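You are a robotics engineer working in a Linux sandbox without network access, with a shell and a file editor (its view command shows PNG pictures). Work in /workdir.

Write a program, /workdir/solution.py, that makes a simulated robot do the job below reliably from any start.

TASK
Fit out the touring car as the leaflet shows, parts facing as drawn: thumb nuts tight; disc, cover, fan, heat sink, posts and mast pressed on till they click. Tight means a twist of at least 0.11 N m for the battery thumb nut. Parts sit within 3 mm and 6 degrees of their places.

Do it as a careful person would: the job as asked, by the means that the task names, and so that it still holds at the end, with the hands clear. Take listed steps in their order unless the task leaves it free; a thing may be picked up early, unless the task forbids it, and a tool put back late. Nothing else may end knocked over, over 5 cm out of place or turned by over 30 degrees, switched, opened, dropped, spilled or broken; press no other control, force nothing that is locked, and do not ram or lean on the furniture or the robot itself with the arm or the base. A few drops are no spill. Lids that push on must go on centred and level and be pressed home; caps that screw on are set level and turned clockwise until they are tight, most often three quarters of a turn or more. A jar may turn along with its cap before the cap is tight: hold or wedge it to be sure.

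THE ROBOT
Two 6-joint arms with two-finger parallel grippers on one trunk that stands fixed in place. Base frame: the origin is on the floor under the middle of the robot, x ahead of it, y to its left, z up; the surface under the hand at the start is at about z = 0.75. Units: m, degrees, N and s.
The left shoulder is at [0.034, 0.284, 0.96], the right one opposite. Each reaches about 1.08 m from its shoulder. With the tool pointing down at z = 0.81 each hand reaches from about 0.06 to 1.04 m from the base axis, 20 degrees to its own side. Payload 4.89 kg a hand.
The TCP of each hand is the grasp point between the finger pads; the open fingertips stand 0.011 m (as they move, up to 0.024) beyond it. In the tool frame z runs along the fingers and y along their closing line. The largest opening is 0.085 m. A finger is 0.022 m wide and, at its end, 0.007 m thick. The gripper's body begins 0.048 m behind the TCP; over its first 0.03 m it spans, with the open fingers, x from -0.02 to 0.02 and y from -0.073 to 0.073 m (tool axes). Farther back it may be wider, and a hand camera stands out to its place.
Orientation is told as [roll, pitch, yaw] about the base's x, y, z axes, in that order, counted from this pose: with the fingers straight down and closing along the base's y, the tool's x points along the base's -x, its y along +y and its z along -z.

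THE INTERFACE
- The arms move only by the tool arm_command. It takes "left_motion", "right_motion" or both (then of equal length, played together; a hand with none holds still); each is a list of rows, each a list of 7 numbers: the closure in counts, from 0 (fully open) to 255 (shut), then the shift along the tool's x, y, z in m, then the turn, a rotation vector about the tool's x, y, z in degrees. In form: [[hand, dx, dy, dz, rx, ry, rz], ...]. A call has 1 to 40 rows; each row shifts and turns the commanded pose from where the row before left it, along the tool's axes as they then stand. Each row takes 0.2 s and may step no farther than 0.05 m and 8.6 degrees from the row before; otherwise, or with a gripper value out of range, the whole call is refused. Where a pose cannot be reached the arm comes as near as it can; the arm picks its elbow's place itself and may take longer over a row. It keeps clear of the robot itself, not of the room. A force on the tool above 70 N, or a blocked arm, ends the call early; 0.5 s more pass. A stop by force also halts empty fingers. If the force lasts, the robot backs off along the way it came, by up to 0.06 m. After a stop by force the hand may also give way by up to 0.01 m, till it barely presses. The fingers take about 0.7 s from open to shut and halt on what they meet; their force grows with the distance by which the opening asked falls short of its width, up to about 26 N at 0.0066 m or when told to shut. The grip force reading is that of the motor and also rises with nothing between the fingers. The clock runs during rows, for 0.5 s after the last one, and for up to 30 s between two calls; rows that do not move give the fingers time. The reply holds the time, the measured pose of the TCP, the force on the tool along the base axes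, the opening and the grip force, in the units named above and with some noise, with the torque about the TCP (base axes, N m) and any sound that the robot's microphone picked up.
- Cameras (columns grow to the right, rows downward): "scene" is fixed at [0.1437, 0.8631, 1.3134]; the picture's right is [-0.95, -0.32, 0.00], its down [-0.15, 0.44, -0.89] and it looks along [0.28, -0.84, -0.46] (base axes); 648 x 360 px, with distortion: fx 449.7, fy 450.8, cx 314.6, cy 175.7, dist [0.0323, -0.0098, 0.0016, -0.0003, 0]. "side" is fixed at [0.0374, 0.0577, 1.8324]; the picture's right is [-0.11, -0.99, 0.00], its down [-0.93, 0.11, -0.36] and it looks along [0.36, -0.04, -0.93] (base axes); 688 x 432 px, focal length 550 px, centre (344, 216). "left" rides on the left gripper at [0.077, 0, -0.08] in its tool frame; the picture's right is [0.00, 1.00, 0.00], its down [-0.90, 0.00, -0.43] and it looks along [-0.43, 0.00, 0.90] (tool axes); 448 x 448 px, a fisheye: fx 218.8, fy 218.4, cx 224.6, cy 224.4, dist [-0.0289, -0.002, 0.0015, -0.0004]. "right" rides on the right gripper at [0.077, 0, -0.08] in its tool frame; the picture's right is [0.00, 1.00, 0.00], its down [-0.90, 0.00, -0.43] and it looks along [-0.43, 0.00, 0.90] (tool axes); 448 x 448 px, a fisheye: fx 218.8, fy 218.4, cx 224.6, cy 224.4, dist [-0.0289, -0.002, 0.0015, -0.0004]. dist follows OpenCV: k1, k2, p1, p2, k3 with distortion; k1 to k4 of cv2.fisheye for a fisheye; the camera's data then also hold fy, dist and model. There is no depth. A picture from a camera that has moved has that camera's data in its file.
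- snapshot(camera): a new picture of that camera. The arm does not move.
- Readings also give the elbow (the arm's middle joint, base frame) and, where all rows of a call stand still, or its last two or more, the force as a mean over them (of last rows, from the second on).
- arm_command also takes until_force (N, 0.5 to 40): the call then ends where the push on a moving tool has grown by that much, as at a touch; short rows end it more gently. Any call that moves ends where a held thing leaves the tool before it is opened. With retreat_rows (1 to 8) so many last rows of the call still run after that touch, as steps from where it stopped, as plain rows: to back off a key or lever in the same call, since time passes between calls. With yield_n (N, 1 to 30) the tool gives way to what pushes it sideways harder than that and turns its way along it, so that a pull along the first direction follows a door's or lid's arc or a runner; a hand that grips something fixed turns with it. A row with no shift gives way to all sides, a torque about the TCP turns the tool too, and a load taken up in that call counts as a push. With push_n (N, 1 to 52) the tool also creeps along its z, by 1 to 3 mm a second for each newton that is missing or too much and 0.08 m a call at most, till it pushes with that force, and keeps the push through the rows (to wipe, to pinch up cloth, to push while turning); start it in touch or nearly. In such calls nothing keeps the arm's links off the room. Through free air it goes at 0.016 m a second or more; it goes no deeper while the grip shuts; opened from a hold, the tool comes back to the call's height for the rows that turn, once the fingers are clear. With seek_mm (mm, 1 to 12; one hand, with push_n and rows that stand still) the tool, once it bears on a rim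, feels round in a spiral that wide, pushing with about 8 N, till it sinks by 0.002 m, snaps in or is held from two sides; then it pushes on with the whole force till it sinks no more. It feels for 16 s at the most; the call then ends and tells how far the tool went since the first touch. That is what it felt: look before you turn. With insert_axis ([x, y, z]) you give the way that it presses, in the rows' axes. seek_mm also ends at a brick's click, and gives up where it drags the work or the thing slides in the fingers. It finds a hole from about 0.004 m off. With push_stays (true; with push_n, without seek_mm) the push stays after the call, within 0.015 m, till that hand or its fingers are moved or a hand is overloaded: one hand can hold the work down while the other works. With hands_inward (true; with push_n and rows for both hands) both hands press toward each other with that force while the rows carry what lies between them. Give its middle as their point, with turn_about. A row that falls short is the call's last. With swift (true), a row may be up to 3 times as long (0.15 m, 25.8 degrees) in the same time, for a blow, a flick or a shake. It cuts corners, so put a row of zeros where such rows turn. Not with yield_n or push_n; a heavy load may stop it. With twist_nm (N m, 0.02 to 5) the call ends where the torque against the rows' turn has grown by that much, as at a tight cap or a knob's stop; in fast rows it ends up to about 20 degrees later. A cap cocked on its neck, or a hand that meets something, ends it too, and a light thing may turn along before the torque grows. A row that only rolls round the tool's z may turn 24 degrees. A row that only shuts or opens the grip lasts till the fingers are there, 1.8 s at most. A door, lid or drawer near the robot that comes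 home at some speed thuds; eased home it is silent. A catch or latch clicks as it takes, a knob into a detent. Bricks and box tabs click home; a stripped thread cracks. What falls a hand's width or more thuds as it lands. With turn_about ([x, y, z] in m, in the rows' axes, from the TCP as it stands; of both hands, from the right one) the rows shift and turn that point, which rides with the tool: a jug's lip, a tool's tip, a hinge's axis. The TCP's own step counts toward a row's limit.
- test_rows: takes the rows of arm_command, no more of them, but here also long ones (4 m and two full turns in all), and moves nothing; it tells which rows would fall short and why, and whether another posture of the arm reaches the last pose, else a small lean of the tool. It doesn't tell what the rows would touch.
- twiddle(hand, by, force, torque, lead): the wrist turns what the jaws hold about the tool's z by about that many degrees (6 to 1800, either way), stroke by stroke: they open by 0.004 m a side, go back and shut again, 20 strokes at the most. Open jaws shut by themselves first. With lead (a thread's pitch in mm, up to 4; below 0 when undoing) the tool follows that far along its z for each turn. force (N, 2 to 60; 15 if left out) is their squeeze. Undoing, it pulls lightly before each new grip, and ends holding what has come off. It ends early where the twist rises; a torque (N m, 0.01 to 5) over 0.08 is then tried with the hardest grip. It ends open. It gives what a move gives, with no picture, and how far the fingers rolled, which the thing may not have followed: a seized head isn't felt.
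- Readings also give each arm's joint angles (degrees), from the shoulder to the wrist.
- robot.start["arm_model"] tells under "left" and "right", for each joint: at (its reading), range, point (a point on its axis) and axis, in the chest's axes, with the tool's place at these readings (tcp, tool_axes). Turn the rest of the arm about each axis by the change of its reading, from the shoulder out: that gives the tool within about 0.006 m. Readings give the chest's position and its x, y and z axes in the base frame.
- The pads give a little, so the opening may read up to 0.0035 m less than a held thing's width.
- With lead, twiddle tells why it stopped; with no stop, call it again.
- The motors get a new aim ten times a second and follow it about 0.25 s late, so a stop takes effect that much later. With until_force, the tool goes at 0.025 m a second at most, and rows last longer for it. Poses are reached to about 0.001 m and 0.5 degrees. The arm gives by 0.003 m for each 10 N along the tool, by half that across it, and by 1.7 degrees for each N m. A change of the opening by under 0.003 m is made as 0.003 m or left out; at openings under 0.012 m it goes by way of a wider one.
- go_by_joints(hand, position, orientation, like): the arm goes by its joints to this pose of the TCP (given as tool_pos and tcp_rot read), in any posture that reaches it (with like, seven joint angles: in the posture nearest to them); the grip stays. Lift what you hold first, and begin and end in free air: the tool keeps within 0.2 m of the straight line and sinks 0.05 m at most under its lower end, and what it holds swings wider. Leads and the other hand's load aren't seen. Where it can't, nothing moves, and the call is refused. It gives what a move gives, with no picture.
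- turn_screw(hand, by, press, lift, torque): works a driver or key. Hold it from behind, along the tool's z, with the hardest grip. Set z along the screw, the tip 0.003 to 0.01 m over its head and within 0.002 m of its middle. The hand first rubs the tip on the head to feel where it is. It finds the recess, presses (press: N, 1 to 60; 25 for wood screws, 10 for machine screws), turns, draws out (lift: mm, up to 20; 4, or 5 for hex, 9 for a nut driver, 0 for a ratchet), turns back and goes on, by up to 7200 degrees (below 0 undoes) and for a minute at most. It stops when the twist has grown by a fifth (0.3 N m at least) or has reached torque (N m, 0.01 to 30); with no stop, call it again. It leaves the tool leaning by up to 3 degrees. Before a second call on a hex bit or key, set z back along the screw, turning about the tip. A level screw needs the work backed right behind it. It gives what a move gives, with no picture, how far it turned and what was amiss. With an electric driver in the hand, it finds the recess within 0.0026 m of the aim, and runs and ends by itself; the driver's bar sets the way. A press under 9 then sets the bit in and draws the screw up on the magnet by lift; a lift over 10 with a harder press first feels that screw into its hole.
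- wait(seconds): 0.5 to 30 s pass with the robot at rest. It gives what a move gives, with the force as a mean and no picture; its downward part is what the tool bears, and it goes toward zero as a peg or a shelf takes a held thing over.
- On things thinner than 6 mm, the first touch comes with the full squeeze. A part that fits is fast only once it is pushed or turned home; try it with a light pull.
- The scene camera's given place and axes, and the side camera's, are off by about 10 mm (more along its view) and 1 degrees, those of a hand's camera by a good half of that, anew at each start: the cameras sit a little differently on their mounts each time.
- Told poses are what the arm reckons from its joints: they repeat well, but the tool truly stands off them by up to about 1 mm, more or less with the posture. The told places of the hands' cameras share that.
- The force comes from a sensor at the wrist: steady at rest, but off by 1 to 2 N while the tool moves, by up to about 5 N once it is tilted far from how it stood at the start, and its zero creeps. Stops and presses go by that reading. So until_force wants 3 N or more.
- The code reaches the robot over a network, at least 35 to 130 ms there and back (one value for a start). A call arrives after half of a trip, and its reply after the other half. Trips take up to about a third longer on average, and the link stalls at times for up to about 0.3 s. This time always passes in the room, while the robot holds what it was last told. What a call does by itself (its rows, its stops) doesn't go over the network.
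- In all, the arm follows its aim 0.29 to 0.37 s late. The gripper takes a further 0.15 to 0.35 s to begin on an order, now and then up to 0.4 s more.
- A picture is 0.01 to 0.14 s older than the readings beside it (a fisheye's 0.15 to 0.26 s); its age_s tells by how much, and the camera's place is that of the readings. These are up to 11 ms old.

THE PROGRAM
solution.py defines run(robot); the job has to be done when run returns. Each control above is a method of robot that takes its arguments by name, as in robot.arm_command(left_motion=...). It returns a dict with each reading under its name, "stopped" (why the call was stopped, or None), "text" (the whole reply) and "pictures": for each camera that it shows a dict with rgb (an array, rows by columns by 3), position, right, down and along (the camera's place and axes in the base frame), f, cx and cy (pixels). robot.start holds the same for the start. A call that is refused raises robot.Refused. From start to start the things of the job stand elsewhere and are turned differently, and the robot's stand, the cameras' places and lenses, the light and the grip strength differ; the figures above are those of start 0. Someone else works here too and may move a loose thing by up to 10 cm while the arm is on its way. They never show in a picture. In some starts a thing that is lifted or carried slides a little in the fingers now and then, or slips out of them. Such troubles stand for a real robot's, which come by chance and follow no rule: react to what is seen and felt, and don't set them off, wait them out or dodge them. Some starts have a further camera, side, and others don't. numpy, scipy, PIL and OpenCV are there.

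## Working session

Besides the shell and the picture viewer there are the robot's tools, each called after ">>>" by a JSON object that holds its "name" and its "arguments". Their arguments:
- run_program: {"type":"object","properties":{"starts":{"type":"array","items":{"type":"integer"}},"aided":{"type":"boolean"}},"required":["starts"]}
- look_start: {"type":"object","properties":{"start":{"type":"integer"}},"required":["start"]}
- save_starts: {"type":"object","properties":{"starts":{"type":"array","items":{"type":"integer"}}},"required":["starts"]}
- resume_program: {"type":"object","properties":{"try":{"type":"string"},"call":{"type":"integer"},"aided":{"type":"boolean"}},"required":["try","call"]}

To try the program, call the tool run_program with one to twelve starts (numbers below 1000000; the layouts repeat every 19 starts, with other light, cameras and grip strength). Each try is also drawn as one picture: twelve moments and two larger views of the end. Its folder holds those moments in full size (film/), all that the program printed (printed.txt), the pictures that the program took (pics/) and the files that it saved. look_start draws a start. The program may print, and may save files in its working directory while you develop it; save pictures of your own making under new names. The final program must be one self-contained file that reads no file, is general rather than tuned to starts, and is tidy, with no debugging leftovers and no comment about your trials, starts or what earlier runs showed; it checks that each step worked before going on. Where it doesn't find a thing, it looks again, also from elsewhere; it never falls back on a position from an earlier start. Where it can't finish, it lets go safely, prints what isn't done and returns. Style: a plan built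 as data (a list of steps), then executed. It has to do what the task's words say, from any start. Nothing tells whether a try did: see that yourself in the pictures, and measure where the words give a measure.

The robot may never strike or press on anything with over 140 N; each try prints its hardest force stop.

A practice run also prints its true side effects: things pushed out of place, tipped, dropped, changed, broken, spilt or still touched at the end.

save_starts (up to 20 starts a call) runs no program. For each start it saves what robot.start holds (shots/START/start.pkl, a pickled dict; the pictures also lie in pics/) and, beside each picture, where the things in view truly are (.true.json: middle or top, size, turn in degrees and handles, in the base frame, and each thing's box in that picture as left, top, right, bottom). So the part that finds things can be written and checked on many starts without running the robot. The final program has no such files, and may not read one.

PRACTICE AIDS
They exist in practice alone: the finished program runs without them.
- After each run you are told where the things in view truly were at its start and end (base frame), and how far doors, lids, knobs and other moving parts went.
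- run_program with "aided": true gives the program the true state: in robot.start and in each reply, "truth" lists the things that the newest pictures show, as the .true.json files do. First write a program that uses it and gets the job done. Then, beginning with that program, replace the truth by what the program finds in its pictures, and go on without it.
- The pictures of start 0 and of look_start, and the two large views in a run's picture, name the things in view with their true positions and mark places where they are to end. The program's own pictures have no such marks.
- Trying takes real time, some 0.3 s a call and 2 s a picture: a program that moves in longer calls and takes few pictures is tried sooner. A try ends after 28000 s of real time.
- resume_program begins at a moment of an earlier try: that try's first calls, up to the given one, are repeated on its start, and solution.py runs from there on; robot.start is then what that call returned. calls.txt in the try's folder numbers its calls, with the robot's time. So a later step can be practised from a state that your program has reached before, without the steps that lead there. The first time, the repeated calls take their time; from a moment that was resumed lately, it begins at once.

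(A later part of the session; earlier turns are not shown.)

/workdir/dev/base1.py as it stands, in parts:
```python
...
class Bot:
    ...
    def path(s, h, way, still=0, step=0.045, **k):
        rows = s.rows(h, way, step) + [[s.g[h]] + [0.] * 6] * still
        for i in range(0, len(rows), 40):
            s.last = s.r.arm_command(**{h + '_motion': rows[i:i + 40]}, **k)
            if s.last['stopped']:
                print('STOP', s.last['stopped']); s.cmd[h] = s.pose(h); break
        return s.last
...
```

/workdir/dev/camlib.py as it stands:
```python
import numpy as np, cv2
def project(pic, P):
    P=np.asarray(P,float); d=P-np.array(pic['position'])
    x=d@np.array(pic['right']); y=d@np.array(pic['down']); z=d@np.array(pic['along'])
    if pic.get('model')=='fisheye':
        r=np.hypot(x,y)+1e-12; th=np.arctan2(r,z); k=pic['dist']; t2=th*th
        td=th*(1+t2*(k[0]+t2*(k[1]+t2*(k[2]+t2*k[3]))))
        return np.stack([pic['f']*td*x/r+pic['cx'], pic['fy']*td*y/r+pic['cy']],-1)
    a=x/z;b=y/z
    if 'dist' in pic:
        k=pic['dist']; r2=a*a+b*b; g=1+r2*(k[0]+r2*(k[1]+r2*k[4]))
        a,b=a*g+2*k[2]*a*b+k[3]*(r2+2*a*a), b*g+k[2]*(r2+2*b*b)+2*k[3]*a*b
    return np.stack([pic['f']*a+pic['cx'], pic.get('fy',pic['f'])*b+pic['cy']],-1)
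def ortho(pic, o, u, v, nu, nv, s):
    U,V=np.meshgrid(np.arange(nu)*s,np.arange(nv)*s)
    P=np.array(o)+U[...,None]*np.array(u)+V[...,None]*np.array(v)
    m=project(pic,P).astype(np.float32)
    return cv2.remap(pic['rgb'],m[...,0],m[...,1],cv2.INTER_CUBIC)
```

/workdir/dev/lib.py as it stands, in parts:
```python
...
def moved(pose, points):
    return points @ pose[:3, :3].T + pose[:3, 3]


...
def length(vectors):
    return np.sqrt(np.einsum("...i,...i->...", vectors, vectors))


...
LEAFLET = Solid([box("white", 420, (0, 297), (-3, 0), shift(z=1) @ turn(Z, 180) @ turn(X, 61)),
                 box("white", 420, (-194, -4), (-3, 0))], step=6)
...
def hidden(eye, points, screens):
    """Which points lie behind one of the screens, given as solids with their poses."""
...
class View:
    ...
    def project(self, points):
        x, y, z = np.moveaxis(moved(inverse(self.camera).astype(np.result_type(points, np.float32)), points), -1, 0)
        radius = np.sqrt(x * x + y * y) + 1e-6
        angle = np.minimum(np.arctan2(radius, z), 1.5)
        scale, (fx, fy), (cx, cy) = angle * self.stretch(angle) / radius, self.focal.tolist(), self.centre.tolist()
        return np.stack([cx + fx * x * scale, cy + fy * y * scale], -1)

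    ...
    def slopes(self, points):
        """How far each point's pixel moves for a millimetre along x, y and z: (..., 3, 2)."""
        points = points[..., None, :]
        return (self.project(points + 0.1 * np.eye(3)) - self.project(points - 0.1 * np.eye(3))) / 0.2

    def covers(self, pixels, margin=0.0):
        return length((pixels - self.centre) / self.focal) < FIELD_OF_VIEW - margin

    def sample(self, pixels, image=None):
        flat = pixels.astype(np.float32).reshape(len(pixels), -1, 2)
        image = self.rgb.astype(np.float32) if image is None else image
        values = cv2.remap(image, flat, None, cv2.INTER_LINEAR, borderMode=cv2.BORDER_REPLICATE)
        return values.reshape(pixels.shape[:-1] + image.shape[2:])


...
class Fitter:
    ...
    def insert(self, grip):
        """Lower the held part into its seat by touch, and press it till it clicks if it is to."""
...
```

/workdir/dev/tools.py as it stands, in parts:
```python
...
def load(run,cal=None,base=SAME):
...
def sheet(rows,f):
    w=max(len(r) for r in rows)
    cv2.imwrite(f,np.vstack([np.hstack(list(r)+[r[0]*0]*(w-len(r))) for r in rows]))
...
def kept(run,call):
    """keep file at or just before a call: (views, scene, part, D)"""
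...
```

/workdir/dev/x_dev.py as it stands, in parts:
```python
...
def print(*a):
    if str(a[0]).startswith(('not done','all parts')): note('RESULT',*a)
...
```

```bash
cd /workdir; cat src/70_skills.py; cat dev/x_dev.py; cat tmp/cfg.py
```

```text
# ---------------------------------------------------------------------------------------------
# The plan
# ---------------------------------------------------------------------------------------------

@dataclass
class Joint:
    """How a part is fastened: how far above its seat it may stop before that, and the force that seeks it."""
    resting: float
    highest: float
    force: float


LAID, CLICKED, SCREWED = Joint(0, 2.3, 10), Joint(0, 2.4, 25), Joint(5.3, 6.8, 8)
CLICK_FORCE, NUT_TORQUE, NUT_PITCH = 34, 0.16, 0.8


@dataclass(eq=False)
class Step:
    """A part's seat, how far above that it meets the car and may be let go, and the kinds that lie under it."""
    kind: Kind
    place: tuple
    joint: Joint
    entry: float
    early: float = 0
    after: tuple = ()

    @property
    def seat(self):
        return shift(*self.place)

    def misfit(self, pose):
        """How far a pose is beside the seat, above it and turned from it."""
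        offset, axis = pose[:3, 3] - self.place, self.kind.axis
        if axis is None or self.kind.lettering:
            angle = min(angle_between(pose @ like, SAME) for like in self.kind.fits)
        else:
            angle = tilt_of(self.kind, pose)
        return length(offset[:2]), offset[2], angle

    def is_home(self, pose, leeway=1.0):
        beside, above, angle = np.divide(self.misfit(pose), leeway)
        return beside < 2.5 and abs(above) < 2.2 and angle < (4 if self.kind.lettering else 5.5)

    def is_over(self, pose):
        beside, above, _ = self.misfit(pose)
        return beside < 4 and -3 < above < self.joint.highest + self.early + 1

    def is_engaged(self, pose):
        return self.is_over(pose) and self.misfit(pose)[2] < 12


PLAN = [
    Step(MOTOR, (-73, 32, 47), LAID, entry=11),
    Step(CONTROLLER, (-25, 36, 39.5), LAID, entry=6),
    Step(RECEIVER, (21, 36, 37), LAID, entry=7),
    Step(SERVO, (72, 36, 49.5), LAID, entry=12),
    Step(HEAT_SINK, (-73, 32, 64.3), CLICKED, entry=8, after=(MOTOR,)),
    Step(FAN, (-25, 36, 52.8), CLICKED, entry=4, after=(CONTROLLER,)),
    Step(COVER, (21, 36, 42.7), CLICKED, entry=9, after=(RECEIVER,)),
    Step(DISC, (81.8, 36, 69.7), CLICKED, entry=6, after=(SERVO,)),
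    Step(FOAM, (191.6, 0, 38), LAID, entry=31, early=10),
    Step(TRANSPONDER, (85, -36, 35), LAID, entry=4),
    Step(BATTERY, (0, -33, 41.5), LAID, entry=7),
    Step(PLATE, (184, 0, 53.3), LAID, entry=13, early=4, after=(FOAM,)),
    Step(STRAP, (0, -33, 60.3), LAID, entry=14, early=4, after=(BATTERY,)),
    Step(NUT, (60, -33, 62.7), SCREWED, entry=11, after=(STRAP,)),
    Step(NUT, (-60, -33, 62.7), SCREWED, entry=11, after=(STRAP,)),
    Step(MAST, (-87, -49, 71.8), CLICKED, entry=10),
    Step(POST, (184, 30, 73), CLICKED, entry=10, early=4, after=(PLATE,)),
    Step(POST, (184, -30, 73), CLICKED, entry=10, early=4, after=(PLATE,)),
    Step(POST, (-150, 28, 98.7), CLICKED, entry=10, early=4),
    Step(POST, (-150, -28, 98.7), CLICKED, entry=10, early=4),
]


# ---------------------------------------------------------------------------------------------
# Fitting one part
# ---------------------------------------------------------------------------------------------

MOST_ROUNDS, MOST_TROUBLES = 18, 7


class Fitter:
    """Takes one part to its seat: looks at it, does what its pose calls for, and looks again."""

    def __init__(self, cell, step, part):
        self.cell, self.step, self.part, self.snaps = cell, step, part, cell.snaps
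        self.arm = self.next_arm = None
        self.on_car = self.fast = self.tried_to_fasten = False
        self.moves = self.seatings = self.misses = 0

    @property
    def clicked(self):
        return self.step.joint is CLICKED and self.cell.snaps > self.snaps

    def fit(self):
        """Go on till the part is fitted, and tell whether it came to that."""
        troubles = 0
        for _ in range(MOST_ROUNDS):
            try:
                if self.clicked or self.advance():
                    return True
            except Exception as trouble:
                print(f"{self.part.kind.name}: {trouble}")
                note("  TROUBLE", trouble, "" if isinstance(trouble, Trouble) else traceback.format_exc()[-700:])
                troubles += 1
                self.get_clear(park=troubles > 1)
                if troubles == MOST_TROUBLES:
                    break
        return self.clicked

    def advance(self):
        """Look at the part and do the next thing for it; tell whether it is fitted."""
        step, part = self.step, self.part
        self.find()
        note("  misfit %.1f %.1f %.1f" % step.misfit(part.pose), "fast" if self.fast else "")
        if step.is_home(part.pose, 1 + 0.15 * max(self.seatings - 1, 0)) and (self.fast or step.joint is LAID):
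            return True
        self.cell.call_up(self.arm)
        if step.is_engaged(part.pose) and not self.tried_to_fasten and (step.joint is not LAID or step.early):
            self.screw() if step.joint is SCREWED else self.press()
            self.tried_to_fasten = True
        else:
            self.move()
        return False

    def find(self):
        """Measure the part's pose, after a search if it is not where it was, and call up an arm for it."""
        cell, part = self.cell, self.part
        for _ in range(3):
            if part.pose is not None:
                self.arm = self.next_arm if self.next_arm in cell.sighted else cell.nearest_arm(part.place)
                if self.misses > 1 and not part.plain:
                    part.mirages = [(part.place, part.kind.solid.radius)]
                elif cell.inspect(self.arm, part, self.on_car):
                    self.arm = self.next_arm or self.arm
                    return
                else:
                    part.mirages = part.mirages[-2:] + [(part.place, 8)]
            self.on_car, self.next_arm, self.misses = False, None, 0
            cell.search(part)
        raise Trouble("it cannot be made out")

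    @property
    def planner(self):
        return self.cell.planners[self.arm]

    def swap_arms(self, reason):
        """Leave the next try to the other arm."""
        self.next_arm = self.planner.other
        raise Trouble(reason)

    def move(self):
        """Carry the part to its seat, or to a place that is better to take it from."""
        arm, step, part = self.arm, self.step, self.part
        heights = step.joint.resting + np.linspace(0, step.early, 3 if step.early else 1)
        grip = find_grip(self.planner, part, OnSeat(part.kind, step.seat, heights), self.moves)
        self.misses += 1
        if grip is None:
            self.swap_arms(f"the {arm.side} hand has no room to grip it")
        note(f"  grip {self.arm.side} seats={grip.seats} c{grip.cost:.1f} {slant(grip.take[:3, 2]):.0f}/"
             f"{slant(grip.put[:3, 2]):.0f} w{grip.width:.0f}+{grip.opening - grip.width:.0f}/{grip.release - grip.width:.0f} to {show_pose(grip.goal)}")
        self.on_car, self.next_arm = False, None
        part.bad_grips.append(grip.take)
        self.take(grip)
        origin = self.lift(grip)
        try:
            self.insert(grip) if grip.seats else self.set_down(grip, grip.goal)
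        except Trouble:
            if self.holds(grip):
                arm.feel(raised(arm.tool, 25), force=7)
                self.set_down(grip, origin)
                self.let_go(grip.opening)
            else:
                part.pose = arm.tool @ inverse(grip.hold)
                part.pose[2, 3] = self.cell.scene.tops(part)(part.place) + 8
            raise
        part.bad_grips.pop()
        self.moves += 1
        self.next_arm = arm if grip.seats or grip.leads_on else None
        self.let_go(grip.release)

    def holds(self, grip):
        squash = 15 if self.part.kind is FOAM else 3.6
        return -squash < self.arm.opening - grip.width < 3 and self.arm.opening > 1

    def reach(self, tools, opening, standoff):
        """Bring the empty hand to where it can advance straight to the first of some poses that it can get to."""
        self.cell.set_opening(self.arm, opening)
        for tool in tools[:6]:
            try:
                way = self.planner.approach(tool, opening, standoff)
            except Trouble:
                continue
            self.arm.follow(way + [way[-1], tool @ shift(z=-standoff)])
            return tool
        return self.swap_arms(f"the {self.arm.side} hand cannot get to it")

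    def back_off(self, distance=28):
        tool = self.arm.tool @ shift(z=-distance)
        self.arm.follow([tool, tool, raised(tool, 30)], 8)

    def let_go(self, opening):
        self.arm.set_opening(opening)
        self.back_off()

    def take(self, grip):
        """Shut the fingers on the part, and take back the push that this puts on it."""
        arm = self.arm
        self.reach([grip.take], grip.opening, standoff_for(self.part, grip))
        left = arm.feel(grip.take, force=6)
        if left > 3:
            note(f"  left {left:.1f} at {show_pose(arm.tool)}")
            self.back_off()
            raise Trouble("the fingers met something on their way to it")
        before = arm.upthrust
        arm.set_opening(0)
        note(f"  took: left {left:.1f} width {arm.opening:.1f}/{grip.width:.1f} {arm.upthrust - before:.1f}")
        if not self.holds(grip):
            self.let_go(grip.opening)
            raise Trouble("the fingers did not close on it")
        self.misses, self.part.mirages = 0, []
        x, _, z, _, angle, _ = twist_between(grip.take, arm.tool)
        correction = shift(x, 0, z) @ turn(Y, angle)
        grip.take, grip.hold = grip.take @ correction, grip.hold @ correction
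        if arm.upthrust > before + 1.5:
            arm.follow([raised(arm.tool, GIVE * (arm.upthrust - before))])
        KEEP_HAND(self, grip, "A")

    def lift(self, grip):
        """Lift the gripped part, gently enough to leave the car where it is; tell where it could be put back."""
        arm, step, part, start = self.arm, self.step, self.part, self.arm.tool
        seated = step.is_over(part.pose)
        way = [raised(start, 45)] if seated else self.planner.way_out(part, grip)[1:]
        note("  out", (way[-1] - start)[:3, 3]) if length((way[-1] - start)[:2, 3]) > 3 else None
        if seated and step.joint is not LAID and arm.feel(raised(start, 4), force=4, stride=0.5) > 2:
            part.pose, self.tried_to_fasten = nearest_like(part.kind, part.pose, SAME), False
            self.fast |= step.joint is CLICKED and step.is_home(part.pose)
        elif arm.feel(*way, force=4.5 + part.kind.weight) > 8 and self.holds(grip):
            part.snags.append((arm.tool @ inverse(grip.hold))[:3, 3])
            arm.feel(raised(arm.tool, (start - arm.tool)[2, 3]), force=3)
            part.pose = arm.tool @ inverse(grip.hold)
        else:
            self.fast = False
            return raised(way[-1], (grip.take - way[-1])[2, 3]) @ inverse(grip.hold)
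        self.on_car = seated
        self.let_go(grip.opening)
        raise Trouble("it did not come free")

    def carry(self, grip, pose):
        """Bring the held part to a pose in free air."""
        arm = self.arm
        if self.holds(grip):
            arm.follow(self.planner.route(pose @ grip.hold, load=(self.part, grip.hold)))
        if not self.holds(grip):
            raise Trouble("it slipped out of the fingers")
        KEEP_HAND(self, grip, "B")

    def set_down(self, grip, pose):
        self.carry(grip, raised(pose, HOVER))
        left = self.arm.feel(pose @ grip.hold, force=3)
        note(f"  down: left {left:.1f}")
        self.part.pose = self.arm.tool @ inverse(grip.hold)

    def insert(self, grip):
        """Lower the held part into its seat by touch, and press it till it clicks if it is to."""
        arm, step, joint = self.arm, self.step, self.step.joint
        seat = placed(grip.goal, step.place)
        early = grip.goal[2, 3] - step.place[2] - joint.resting

        def height():
            return (arm.tool @ inverse(grip.hold))[2, 3] - step.place[2]

        def is_in():
            return self.clicked or self.holds(grip) and height() < joint.highest + early

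        self.carry(grip, raised(seat, max(HOVER, step.entry + 20)))
        for reach in (3, 6):
            arm.feel(raised(seat, step.entry + 4) @ grip.hold)
            arm.feel(raised(grip.put, -0.5 if early else -2), stride=2)
            note(f"  at {(arm.tool @ inverse(grip.hold))[:3, 3] - step.place}")
            if self.holds(grip) and not is_in():
                arm.push(joint.force, seek_mm=reach)
                note(f"  at {(arm.tool @ inverse(grip.hold))[:3, 3] - step.place}")
            if is_in():
                break
            arm.feel(raised(arm.tool, max(step.entry + 8 - height(), 4)), force=7, stride=2)
            if not self.holds(grip):
                raise Trouble("it slipped out of the fingers")
        else:
            raise Trouble("it did not go in")
        if joint is CLICKED and not early and not self.clicked:
            arm.push(joint.force + 3)
        if early and not self.clicked and height() < early - 2:
            arm.feel(raised(arm.tool, early - height()))
        self.part.pose = raised(seat, joint.resting)
        self.on_car, self.tried_to_fasten = True, False
        self.seatings += 1

    def press(self):
        """Press the part home with the shut fingertips."""
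        arm, step, part = self.arm, self.step, self.part
        tool = self.reach(presses(self.planner, part, max(step.misfit(part.pose)[1], 0) + 1), 0, 10)
        if arm.feel(raised(tool, -step.early - 4), stride=2) > 1.5:
            arm.push(CLICK_FORCE if step.joint is CLICKED else 6)
        note(f"  pressed {(arm.tool - tool)[:3, 3]}")
        part.pose, self.on_car = placed(part.pose, step.place), True
        self.back_off(12)

    def screw(self):
        """Turn a nut that sits on its stud till it is tight. One that has slid all the way down is upside down."""
        arm, step, part = self.arm, self.step, self.part
        tip = np.array([*step.place[:2], max(part.place[2], step.place[2]) - 3 + fingertip(16)])
        postures = [(tool, self.planner.joints(tool)) for tool in (hand_pose(tip, spin) for spin in range(0, 360, 15))]
        postures = sorted((entry for entry in postures if entry[1] is not None), key=lambda entry: abs(entry[1][-1] + 80))
        tool = self.reach([tool for tool, _ in postures], 24, 20)
        if arm.feel(tool) < 3:
            for _ in range(4):
                stopped = arm.twiddle(1080, NUT_TORQUE, NUT_PITCH)
                note(f"  twiddled {(arm.tool - tool)[:3, 3]} {stopped}")
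                if stopped or arm.tool[2, 3] - fingertip(16) < step.place[2] - 5.5:
                    self.fast = "torque asked for" in str(stopped)
                    break
            if self.fast:
                part.pose, self.on_car = placed(part.pose, step.place), True
            elif step.misfit(part.pose)[1] < step.joint.resting / 2:
                part.pose = part.pose @ turn(X, 180)
        self.let_go(24)

    def get_clear(self, park):
        """Set down what the hand may hold, and lift it off the work."""
        arm = self.arm
        if arm and arm not in self.cell.parked:
            with suppress(Trouble):
                if arm.counts == counts_for(0) and arm.opening > 1:
                    arm.feel(raised(arm.tool, -150), force=3)
                    self.let_go(min(max(arm.opening + 8, LEAST_OPENING), WIDE_OPEN))
                arm.feel(raised(arm.tool, max(120 - arm.tool[2, 3], 5)), force=7)
                if park:
                    self.cell.park(arm)


def run(robot):
    scene = Scene([Part(step.kind) for step in PLAN])
    cell, to_do = Cell(robot, scene), list(PLAN)
    try:
        cell.get_bearings()
        note("missing", [part.kind.name for part in scene.parts if part.pose is None])
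        for step in PLAN * 2:
            if step not in to_do or any(other.kind in step.after for other in to_do):
                continue
            note(step.kind.name)
            part = min((part for part in scene.parts if part.kind is step.kind and not part.fitted),
                       key=lambda part: np.inf if part.pose is None else length(part.place - step.place))
            if Fitter(cell, step, part).fit():
                part.fitted = True
                to_do.remove(step)
    except Exception as trouble:
        print(trouble)
    for arm in cell.arms:
        with suppress(Trouble):
            cell.park(arm)
    for step in to_do:
        print(f"not done: the {step.kind.name} at x = {step.place[0]}, y = {step.place[1]} mm on the car")
    if not to_do:
        print("all parts are fitted")
import pickle, time, traceback, os, glob, re, fcntl, builtins
KINDS = (MOTOR, CONTROLLER, RECEIVER, SERVO, HEAT_SINK, FAN, COVER, DISC, FOAM, TRANSPONDER, BATTERY, PLATE, STRAP, MAST, NUT, POST)
np.set_printoptions(suppress=True,linewidth=170,precision=1)
def show_pose(T): return f'{T[:3,3]} {Rotation.from_matrix(T[:3,:3]).as_euler("xyz",degrees=True).round()}'
LOG=open('log.txt','w'); DEV=dict(calls=0,t=0,keep=0,cell=None,skip=0,step=0,cpu=time.process_time(),truth=None)
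CFG=dict(cap=3100,hand=1); exec(open('/workdir/tmp/cfg.py').read(),CFG)
os.makedirs('keep',exist_ok=True)
def note(*a): builtins.print(f"{DEV['calls']} {DEV['t']:.0f}",*a,file=LOG,flush=True)
def print(*a):
    if str(a[0]).startswith(('not done','all parts')): note('RESULT',*a)
import ctypes
def trim(): ctypes.CDLL('libc.so.6').malloc_trim(0)
class Halt(BaseException): pass
def DEBUG(arm,arguments):
    r=arm.reading; DEV['t']=r['t']
    o={k:v for k,v in arguments.items() if 'motion' not in k and k not in('insert_axis','hand')}
    if r['stopped'] or r.get('heard') or 'push_n' in o or o.get('until_force')==1:
        s=str(r['stopped'] or '')
        s=re.sub(r"stopped in row \d+ \(\w+ hand\): ","",s).replace('; the commanded pose is now the measured one','')
        s=re.sub(r"the force on the tool changed by as much as was asked.*","TOUCH",s)
        note(f"      > {' '.join(f'{k}={v}' for k,v in o.items())} z={arm.tool[2,3]:.1f} F={arm.read('contact_force').round()} w={arm.opening:.1f} {s[:140]} {r.get('heard') or ''}")
    if os.path.exists('/workdir/tmp/stop') or r['t']>CFG['cap']: raise Halt()
class Counting:
    def __init__(s,robot): s._r=robot; s.start=robot.start; s.Refused=robot.Refused
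    def __getattr__(s,n):
        f=getattr(s._r,n)
        def g(**k):
            DEV['calls']+=1; r=f(**k)
            if n=='snapshot': DEV['truth']=r.get('truth')
            if n=='test_rows' and 'fall short' in r['text']: note('      test:',r['text'][-150:-50])
            return r
        return g
def pack(views): return [{**{k:x for k,x in v.__dict__.items() if k in('told','opening','focal','centre','bend')},'png':cv2.imencode('.png',v.rgb)[1],'side':v.arm.side} for v in views]
def state(c): return dict(arms={a.side:(a.base,a.mount) for a in c.arms},leaflet=c.scene.leaflet,parts=[(KINDS.index(p.kind),p.pose) for p in c.scene.parts],sighted=[a.side for a in c.sighted],parked=[a.side for a in c.parked],counts={a.side:a.counts for a in c.arms},readings={a.side:{k:v for k,v in a.reading.items() if k.startswith(a.side)} for a in c.arms})
def KEEP(tag,part,views,**more):
    c=DEV['cell']; DEV['keep']+=1
    pickle.dump(dict(state(c),views=pack(views),truth=DEV['truth'],kind=part and KINDS.index(part.kind),pose=part and part.pose,index=c.scene.parts.index(part) if part in c.scene.parts else None,**more),open(f"keep/{DEV['calls']:04d}_{tag}.pkl",'wb'))
def KEEP_HAND(f,grip,tag):
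    if CFG['hand']:
        v=f.arm.picture(); KEEP('hand'+tag,Part(f.part.kind,f.arm.tool@inverse(grip.hold)),[v],hold=grip.hold,width=grip.width)
_find_parts=find_parts
def find_parts(scene,views,*a):
    if not a: KEEP('survey',None,views)
    with open('/tmp/find.lock%d'%(os.getpid()%3),'w') as f:
        fcntl.flock(f,fcntl.LOCK_EX); _find_parts(scene,views,*a); trim()
_bearings=Cell.get_bearings
def get_bearings(c):
    DEV['cell']=c; st=c.robot.start
    if st['t']>0:
        for f in sorted(glob.glob('/workdir/runs/*/keep/step*.pkl'),reverse=True):
            D=pickle.load(open(f,'rb'))
            if abs(D['t']-st['t'])<1.5 and all(np.abs(np.subtract(D['readings'][s][s+'_tool_pos'],st[s+'_tool_pos'])).max()<0.002 for s in('left','right')): break
        else: note('no checkpoint'); raise Halt()
        note('resumed',f); P=pickle.load(open(os.path.dirname(f)+'/pal.pkl','rb'))
        for a in c.arms:
            a.base,a.mount=D['arms'][a.side]; a.counts=D['counts'][a.side]
            if P[a.side]: a.palette=Palette.__new__(Palette); a.palette.__dict__.update(P[a.side])
        c.sighted=[a for a in c.arms if a.side in D['sighted']]; c.parked={a for a in c.arms if a.side in D['parked']}
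        c.scene.leaflet=D['leaflet']; DEV['skip']=D['step']; DEV['calls']=D['calls']
        for p,(k,T) in zip(c.scene.parts,D['parts']): p.pose=T
    else:
        try: _bearings(c)
        except Exception: note('EXCEPTION',traceback.format_exc()[-900:]); raise
    pickle.dump({a.side:a.palette and a.palette.__dict__ for a in c.arms},open('keep/pal.pkl','wb'))
Cell.get_bearings=get_bearings
_fit=Fitter.fit
def fit(self):
    i=PLAN.index(self.step)
    if i<DEV['skip']: return True
    if i>CFG.get('last',99): raise Halt()
    pickle.dump(dict(state(self.cell),step=i,t=DEV['t'] or self.cell.robot.start['t'],calls=DEV['calls']),open(f"keep/step{i:02d}.pkl",'wb'))
    trim(); ok=_fit(self)
    if not ok: note('  GAVE UP')
    return ok
Fitter.fit=fit
_run=run
def run(robot):
    pickle.dump({k:v for k,v in robot.start.items()},open('keep/start.pkl','wb'))
    try: _run(Counting(robot))
    except Halt: note('halted')
    except Exception: note('EXCEPTION',traceback.format_exc()[-1200:])
cap=3500; hand=1
```

```bash
cd /workdir; ls; ls tmp | head -150; ls runs | tail -15; ls runs/022_start55; cat start0/pics/*.true.json 2>/dev/null | head -c 1500
```

```text
all2
build.py
dev
pics
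py
runs
shots
solution.py
src
src_v1
src_v2
src_v3
src_v4
src_v5
src_v6
start0
tmp
a.png
a.txt
b.png
b.txt
bench.pkl
cal.py
car.pkl
cfg.py
col.pkl
col.py
ed.py
ends.py
find.py
fit1.py
fit2.py
fit3.py
fit4.py
fit5.py
fit6.py
fitpaint.py
found0.pkl
found1.pkl
found12.pkl
found14.pkl
found16.pkl
found17.pkl
found18.pkl
found2.pkl
found3.pkl
found5.pkl
found7.pkl
found9.pkl
grip.py
hands.py
hm.py
kv.py
leaf.py
loc.py
loc1.pkl
loc12.pkl
loc14.pkl
loc16.pkl
loc17.pkl
loc18.pkl
loc3.pkl
loc5.pkl
loc7.pkl
loc9.pkl
lost.py
mkpal.py
mos.py
o.png
over.py
paints.txt
pal0.pkl
pal1.pkl
pal12.pkl
pal14.pkl
pal16.pkl
pal17.pkl
pal18.pkl
pal2.pkl
pal3.pkl
pal5.pkl
pal7.pkl
pal9.pkl
plane.py
room.py
s0_left.png
s0_right.png
s0_scene.png
s0_side.png
samples.pkl
samples.py
seat0.pkl
seat7.pkl
showc.py
showf.py
sides0.png
sides1.png
sides2.png
sup.py
t.py
t1.py
t2.py
t3.py
t4.py
t5.py
t6.py
tr.py
unwrap.py
why.py
019_start43
020_start43
021_start23
022_start42
022_start44
022_start46
022_start47
022_start48
022_start51
022_start52
022_start53
022_start55
022_start62
022_start73
022_start75
calls.txt
film
film.png
keep
log.txt
pics
printed.txt
solution.py
```

```bash
cd /workdir; cat tmp/leaf.py; ls pics shots | head -40; cat tmp/ends.py; head -5 runs/022_start55/calls.txt | cut -c1-300; cat runs/022_start55/printed.txt; ls runs/022_start55/film
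```

```text
import sys; sys.path.insert(0,'dev')
from camlib import *
import pickle
L=pickle.load(open('runs/005_start0/explore1.pkl','rb'))
P=[l['pictures']['right'] for l in L]
t=np.radians(61); n=np.array([-np.sin(t),0,np.cos(t)]); up=np.array([np.cos(t),0,np.sin(t)]); u=np.array([0,-1.,0]);o=np.array([0.71,0,0.75])
def view(i,a,h,w=0.16,hh=0.1,s=0.0002):
    return ortho(P[i],o+u*(a-w/2)+up*(h+hh/2),u,-up,int(w/s),int(hh/s),s)[:,:,::-1]
cv2.imwrite('tmp/a.png',np.vstack([np.hstack([view(2,0.13,0.055),view(3,0.13,0.055)]),np.hstack([view(5,-0.07,0.055),view(11,-0.03,0.235)]),np.hstack([view(10,0.07,0.235),view(9,0.17,0.235)])]))
cv2.imwrite('tmp/b.png',np.hstack([view(i,a,0.145,0.11) for i,a in ((6,-0.125),(7,-0.025),(8,0.075))]))
pics:

shots:
0
1
10
100
101
102
103
104
105
106
107
108
109
11
110
111
112
113
114
115
12
13
14
15
16
17
18
2
22
3
4
41
5
6
60
7
79
import sys,glob,cv2,numpy as np
ims=[]
for r in sys.argv[1:]:
    f=sorted(glob.glob(f'/workdir/runs/{r.replace("_","_start")}/film/*.png'))[-1]; im=cv2.imread(f); cv2.putText(im,r,(4,14),0,.5,(0,255,255)); ims.append(im)
while len(ims)%3: ims.append(0*ims[0])
cv2.imwrite('/workdir/tmp/o.png',np.vstack([np.hstack(ims[i:i+3]) for i in range(0,len(ims),3)]))
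1 2.0 s test_rows
2 5.5 s arm_command
3 5.7 s test_rows
4 9.5 s arm_command
5 9.7 s snapshot
00_0s.png
01_49s.png
02_155s.png
03_273s.png
04_433s.png
05_669s.png
06_1047s.png
07_1292s.png
08_1597s.png
09_1980s.png
10_2820s.png
11_3154s.png
```

```bash
cd /workdir; cat > tmp/leaf2.py <<'E'
import sys; sys.path.insert(0,'dev')
from camlib import *
import pickle
L=pickle.load(open('runs/005_start0/explore1.pkl','rb'))
P=[l['pictures']['right'] for l in L]
print(len(P))
t=np.radians(61); n=np.array([-np.sin(t),0,np.cos(t)]); up=np.array([np.cos(t),0,np.sin(t)]); u=np.array([0,-1.,0]);o=np.array([0.71,0,0.75])
def view(i,a,h,w=0.16,hh=0.1,s=0.0002):
    return ortho(P[i],o+u*(a-w/2)+up*(h+hh/2),u,-up,int(w/s),int(hh/s),s)[:,:,::-1]
cv2.imwrite('tmp/a.png',np.vstack([np.hstack([view(2,0.13,0.055),view(3,0.13,0.055)]),np.hstack([view(5,-0.07,0.055),view(11,-0.03,0.235)]),np.hstack([view(10,0.07,0.235),view(9,0.17,0.235)])]))
cv2.imwrite('tmp/b.png',np.hstack([view(i,a,0.145,0.11) for i,a in ((6,-0.125),(7,-0.025),(8,0.075))]))
E
./py tmp/leaf2.py
```

```text
15
```

View /workdir/tmp/a.png

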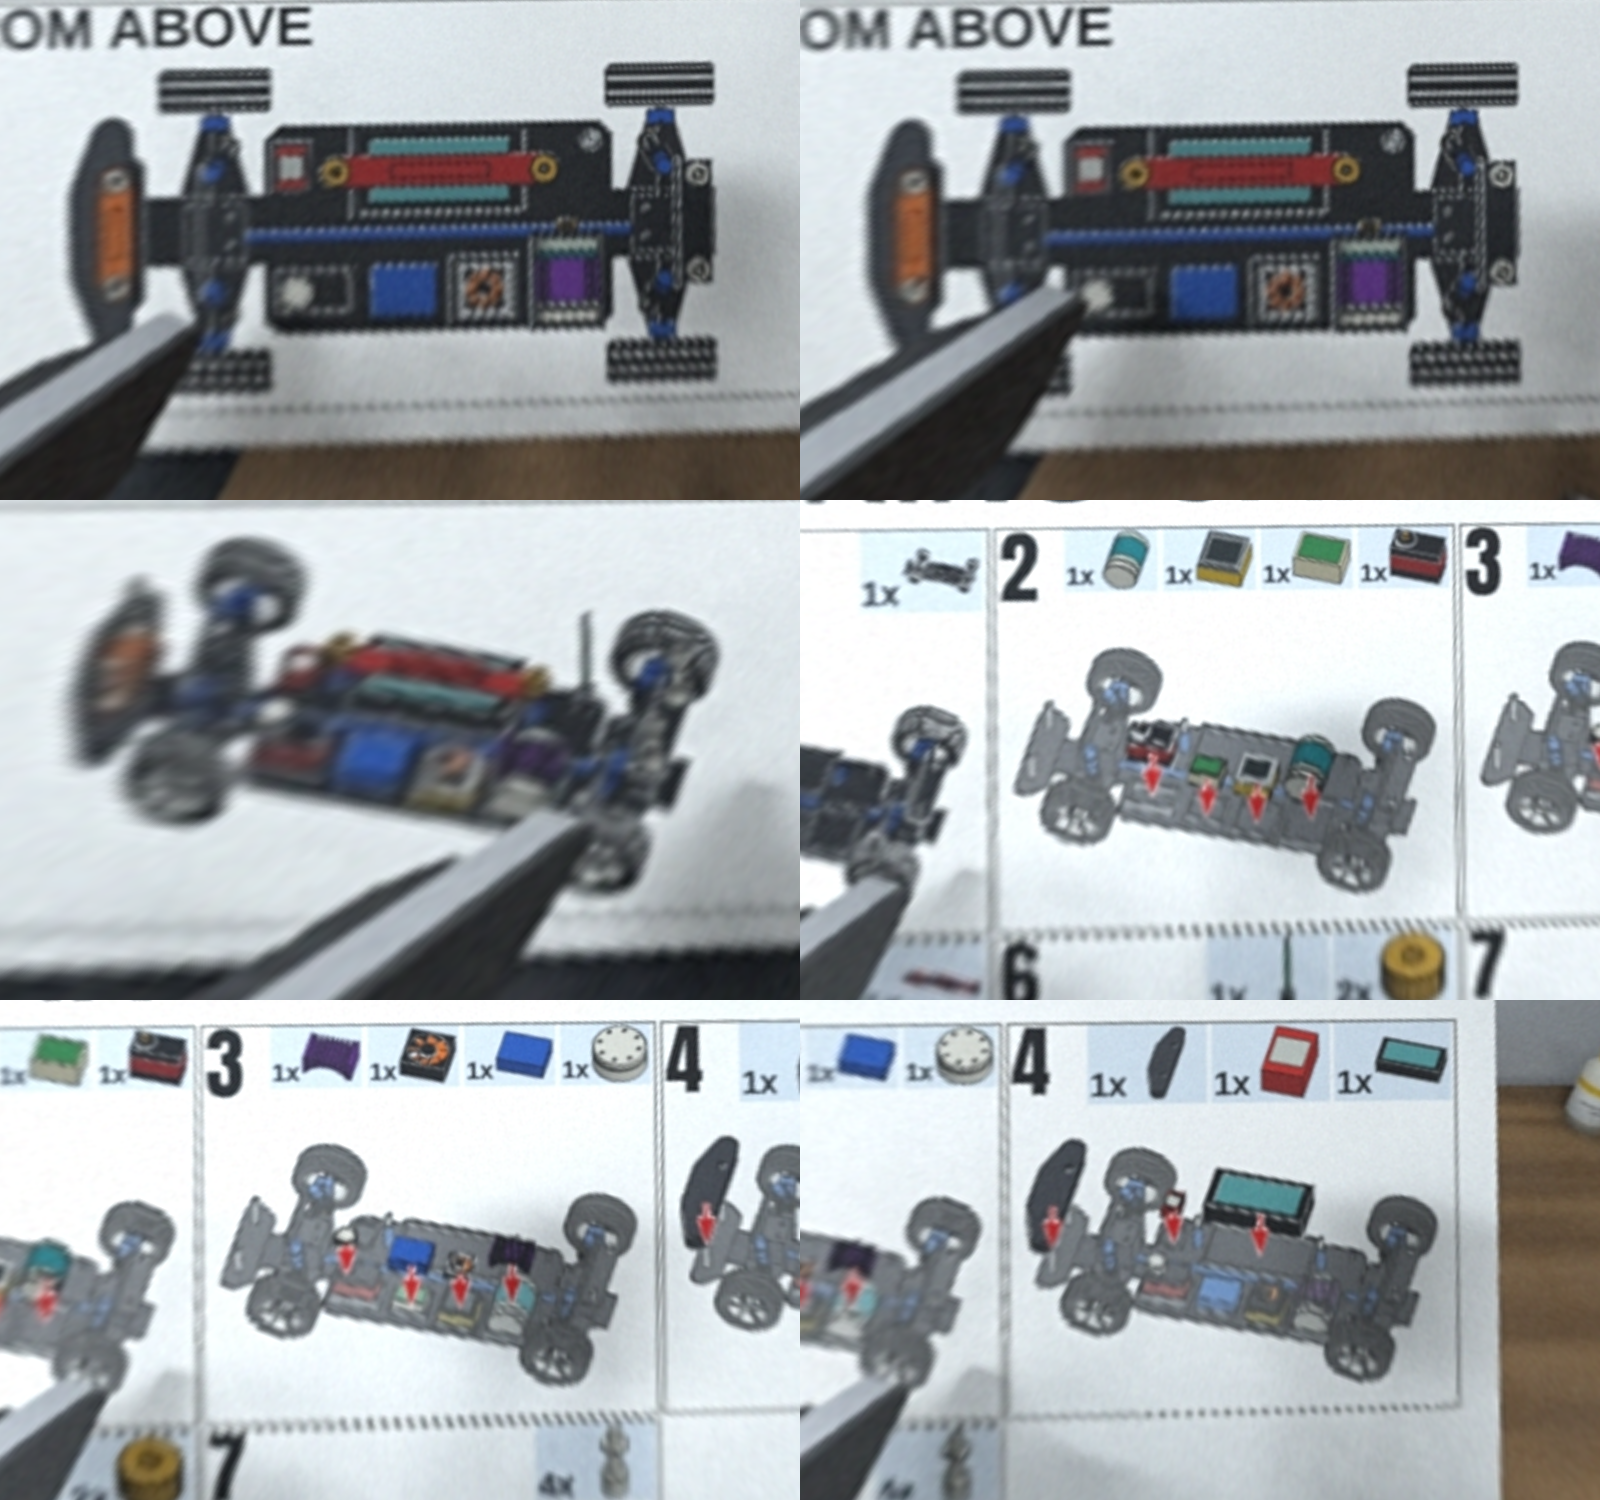

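```bash
cd /workdir; cat tmp/kv.py; sed -n 1,60p dev/tools.py; ls runs/022_start55/keep | head -5; ls -d runs/01[468]* runs/022* | tr '\n' ' '
```

```text
from tools import *
# kv.py run:call ... [-n no dots] [-sSIZE]
rows=[]; size=None; dots='-n' not in sys.argv; row=[]
for a in sys.argv[1:]:
    if a.startswith('-s'): size=float(a[2:])
for a in sys.argv[1:]:
    if a[0]=='-': continue
    run,call=a.split(':'); V,S,p,D=kept(run,call); T=logged_pose(run,call); T=p.pose if T is None else T
    for v in V[:3]:
        im=overlay(v,[(p.kind.solid,T)],T[:3,3],size or 2*p.kind.solid.radius+30,n=240,screens=S.things(p)+[v.hand],dots=dots)
        cv2.putText(im,a,(2,12),0,.4,(0,255,255)); row.append(im)
sheet([row[i:i+6] for i in range(0,len(row),6)],'tmp/o.png')
import sys,os; sys.path.insert(0,'/workdir/dev')
os.environ['OPENBLAS_NUM_THREADS']='1'
from lib import *
import pickle, time
KINDS = (MOTOR, CONTROLLER, RECEIVER, SERVO, HEAT_SINK, FAN, COVER, DISC, FOAM, TRANSPONDER, BATTERY, PLATE, STRAP, MAST, NUT, POST)
np.set_printoptions(suppress=True,linewidth=170,precision=2)
class FakeArm:
    def __init__(s,side,base=SAME,mount=CAMERA_MOUNT): s.side,s.base,s.mount=side,base,mount
    def read(s,n): return np.array(s.reading[f'{s.side}_{n}'],float)
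    @property
    def opening(s): return 1000*float(s.read('width'))
def load(run,cal=None,base=SAME):
    L=pickle.load(open(f'/workdir/runs/{run}/log.pkl','rb')); out=[]
    C=pickle.load(open(f'/workdir/runs/{cal}/calib.pkl','rb')) if cal else dict(left=np.zeros(6),right=np.zeros(6))
    A={h:FakeArm(h,base,CAMERA_MOUNT@shift(*(1000*C[h][:3]))@turn(np.degrees(C[h][3:]))) for h in ('left','right')}
    for l in L:
        h=list(l['pictures'])[0]; A[h].reading=l
        v=View(l['pictures'][h],A[h]); v.side=h
        v.tag=l['tag']; out.append(v)
    return out
T0=shift(543.2,25,766)@turn(Z,89.94)
def nearest(V,c,k):
    c=np.array(c,float); s=[]
    for v in V:
        uv=v.project(c); ok=length(uv-224)<190 and (uv[1]<250 or (uv[1]<320 and abs(uv[0]-224)<40 and v.opening>80))
        s.append(length(c-v.eye) if ok else 9e9)
    return [V[i] for i in np.argsort(s)[:k] if s[i]<9e9]
def gam(i,g=0.75): return (255*(i/255.)**g).astype(np.uint8)
def overlay(v,items,c,size,n=300,screens=(),dots=True):
    c=np.array(c,float); uv=v.project(c); half=max(8,int(size/2/length(c-v.eye)*219)); k=n/(2*half)
    o=np.round(uv)-half
    M=np.array([[k,0,-k*o[0]],[0,k,-k*o[1]]]); im=gam(cv2.warpAffine(v.rgb[:,:,::-1].copy(),M,(n,n),flags=cv2.INTER_CUBIC))
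    for solid,pose in items:
        ct=Contour(v,solid,pose,screens)
        m,w=ct.match(np.zeros(len(ct.pixels)),0.8)
        for p,ww,sh in zip(ct.pixels,w,ct.share):
            q=(p-o)*k
            if dots: cv2.circle(im,(int(q[0]*8),int(q[1]*8)),7,(0,255,0) if ww>0.35*sh else (0,0,255),-1,cv2.LINE_AA,3)
    return im
def sheet(rows,f):
    w=max(len(r) for r in rows)
    cv2.imwrite(f,np.vstack([np.hstack(list(r)+[r[0]*0]*(w-len(r))) for r in rows]))
def fit_params(make,params,insts,free=None,spreads=(3,2,1.2,0.8,0.8),sd=3.0,doubt=(10,10,10,30,30,30),per_view=0.0,screens=lambda v:(),step=1.0):
    """insts: list of [pose, views]; fits poses and shared dims"""
    names=list(free if free is not None else params); p0=dict(params); P=dict(params)
    for sp in spreads:
        S=Solid(make(**P),step); D=[]
        base=np.vstack([np.array([[*a,*b] for a,b,_,_ in pr.edges()]) for pr in S.prisms])
        for nme in names:
            S2=make(**{**P,nme:P[nme]+0.01}); D.append((np.vstack([np.array([[*a,*b] for a,b,_,_ in pr.edges()]) for pr in S2])-base)/0.01)
        D=np.array(D).reshape(len(names),len(base),6); nv=sum(len(vs) for _,vs in insts) if per_view else 0
        n=len(names)+6*len(insts)+2*nv; cs=[];Js=[];iv=0
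        ab=base[:,3:]-base[:,:3]; ll=(ab*ab).sum(1)+1e-9
        for i,(pose,vs) in enumerate(insts):
            for v in vs:
                c=Contour(v,S,pose,screens(v),2*sp+1); J=np.zeros((len(c.pixels),n))
                J[:,len(names)+6*i:len(names)+6*i+6]=twist_jacobian(c,pose)
                if len(c.pixels):
                    t=np.clip((c.local@ab.T-(base[:,:3]*ab).sum(1))/ll,0,1)
                    d2=(c.local**2).sum(1)[:,None]-2*(c.local@base[:,:3].T+t*(c.local@ab.T))+(base[:,:3]**2).sum(1)+2*t*(base[:,:3]*ab).sum(1)+t*t*ll
0103_survey.pkl
0112_close.pkl
0124_handA.pkl
0128_handB.pkl
0140_handB.pkl
runs/014_start0 runs/014_start1 runs/014_start14 runs/014_start16 runs/014_start18 runs/014_start2 runs/014_start5 runs/014_start7 runs/016_start23 runs/016_start25 runs/016_start27 runs/016_start28 runs/016_start29 runs/016_start3 runs/016_start30 runs/016_start31 runs/016_start32 runs/016_start33 runs/016_start34 runs/016_start36 runs/018_start23 runs/018_start3 runs/018_start30 runs/018_start31 runs/018_start36 runs/018_start38 runs/018_start39 runs/018_start40 runs/018_start43 runs/018_start45 runs/018_start54 runs/018_start56 runs/022_start42 runs/022_start44 runs/022_start46 runs/022_start47 runs/022_start48 runs/022_start51 runs/022_start52 runs/022_start53 runs/022_start55 runs/022_start62 runs/022_start73 runs/022_start75 
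```

```bash
cd /workdir; sed -n '/^def kept/,/^def logged/p' dev/tools.py | head -30; cat > tmp/leaf3.py <<'E'
from tools import *
import glob
runs=['018_38','018_39','018_40','018_3','022_42','018_43','022_44','018_45','022_46','022_47','022_48','018_30','022_51','022_52','022_53','018_54','022_55','018_56','018_31']
ims=[]
for r in runs:
    f=sorted(glob.glob(f'/workdir/runs/{r.replace("_","_start")}/keep/*_survey.pkl'))[0]
    V,S,p,D=kept(r,str(int(os.path.basename(f)[:4])))
    fr=S.leaflet@LEAFLET.prisms[0].frame
    u,w=np.meshgrid(np.arange(40,210,0.45),np.arange(105,10,-0.45))
    P=moved(fr,np.stack([u,w,0*u],-1))
    best=None
    for v in V:
        px=v.project(P); c=v.covers(px,0.03).mean()
        hid=hidden(v.eye,P[::20,::20].reshape(-1,3),[v.hand]).mean()
        J=v.slopes(P[100,180])
        a=fr[:3,0]@J; b=fr[:3,1]@J
        s=min(length(a),length(b))*c**3*(1-hid)**3
        if best is None or s>best[0]: best=(s,v,px)
    im=best[1].sample(best[2])[:,:,::-1].clip(0,255).astype(np.uint8).copy()
    cv2.putText(im,r,(2,12),0,.4,(0,0,255)); ims.append(im)
sheet([ims[i:i+4] for i in range(0,len(ims),4)],'tmp/o.png')
E
./py tmp/leaf3.py
```

```text
def kept(run,call):
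    """keep file at or just before a call: (views, scene, part, D)"""
    d=f'/workdir/runs/{run.replace("_","_start")}/keep'; fs=[f for f in sorted(glob.glob(d+'/[0-9]*.pkl')) if int(os.path.basename(f)[:4])<=int(call)]
    D=pickle.load(open(fs[-1],'rb')); A={h:FakeArm(h,*x) for h,x in D['arms'].items()}; V=[]
    P=pickle.load(open(d+'/pal.pkl','rb'))
    for h,a in A.items():
        if P[h]: a.palette=Palette.__new__(Palette); a.palette.__dict__.update(P[h])
    for x in D['views']:
        v=View.__new__(View); v.__dict__.update(x); v.rgb=cv2.imdecode(x['png'],1); v.arm=A[x['side']]; V.append(v)
    S=Scene([Part(KINDS[k],T) for k,T in D['parts']],D['leaflet']); D['tag']=fs[-1][-9:-4]; D['file']=fs[-1]
    if D['index'] is not None: p=S.parts[D['index']]
    elif D['kind'] is not None:
        p=Part(KINDS[D['kind']],D['pose']); ps=[q for q in S.parts if q.kind is p.kind]
        S.parts=[q for q in S.parts if q.kind is not p.kind or len(ps)>1]
    else: p=None
    return V,S,p,D
def finder_of(V,S,p):
    th=S.things(p); return Finder(p.kind,[Evidence(v,th) for v in V],th,ground if p.place[2]<DECK_TOP else S.tops(p))
def logged_pose(run,call):
```

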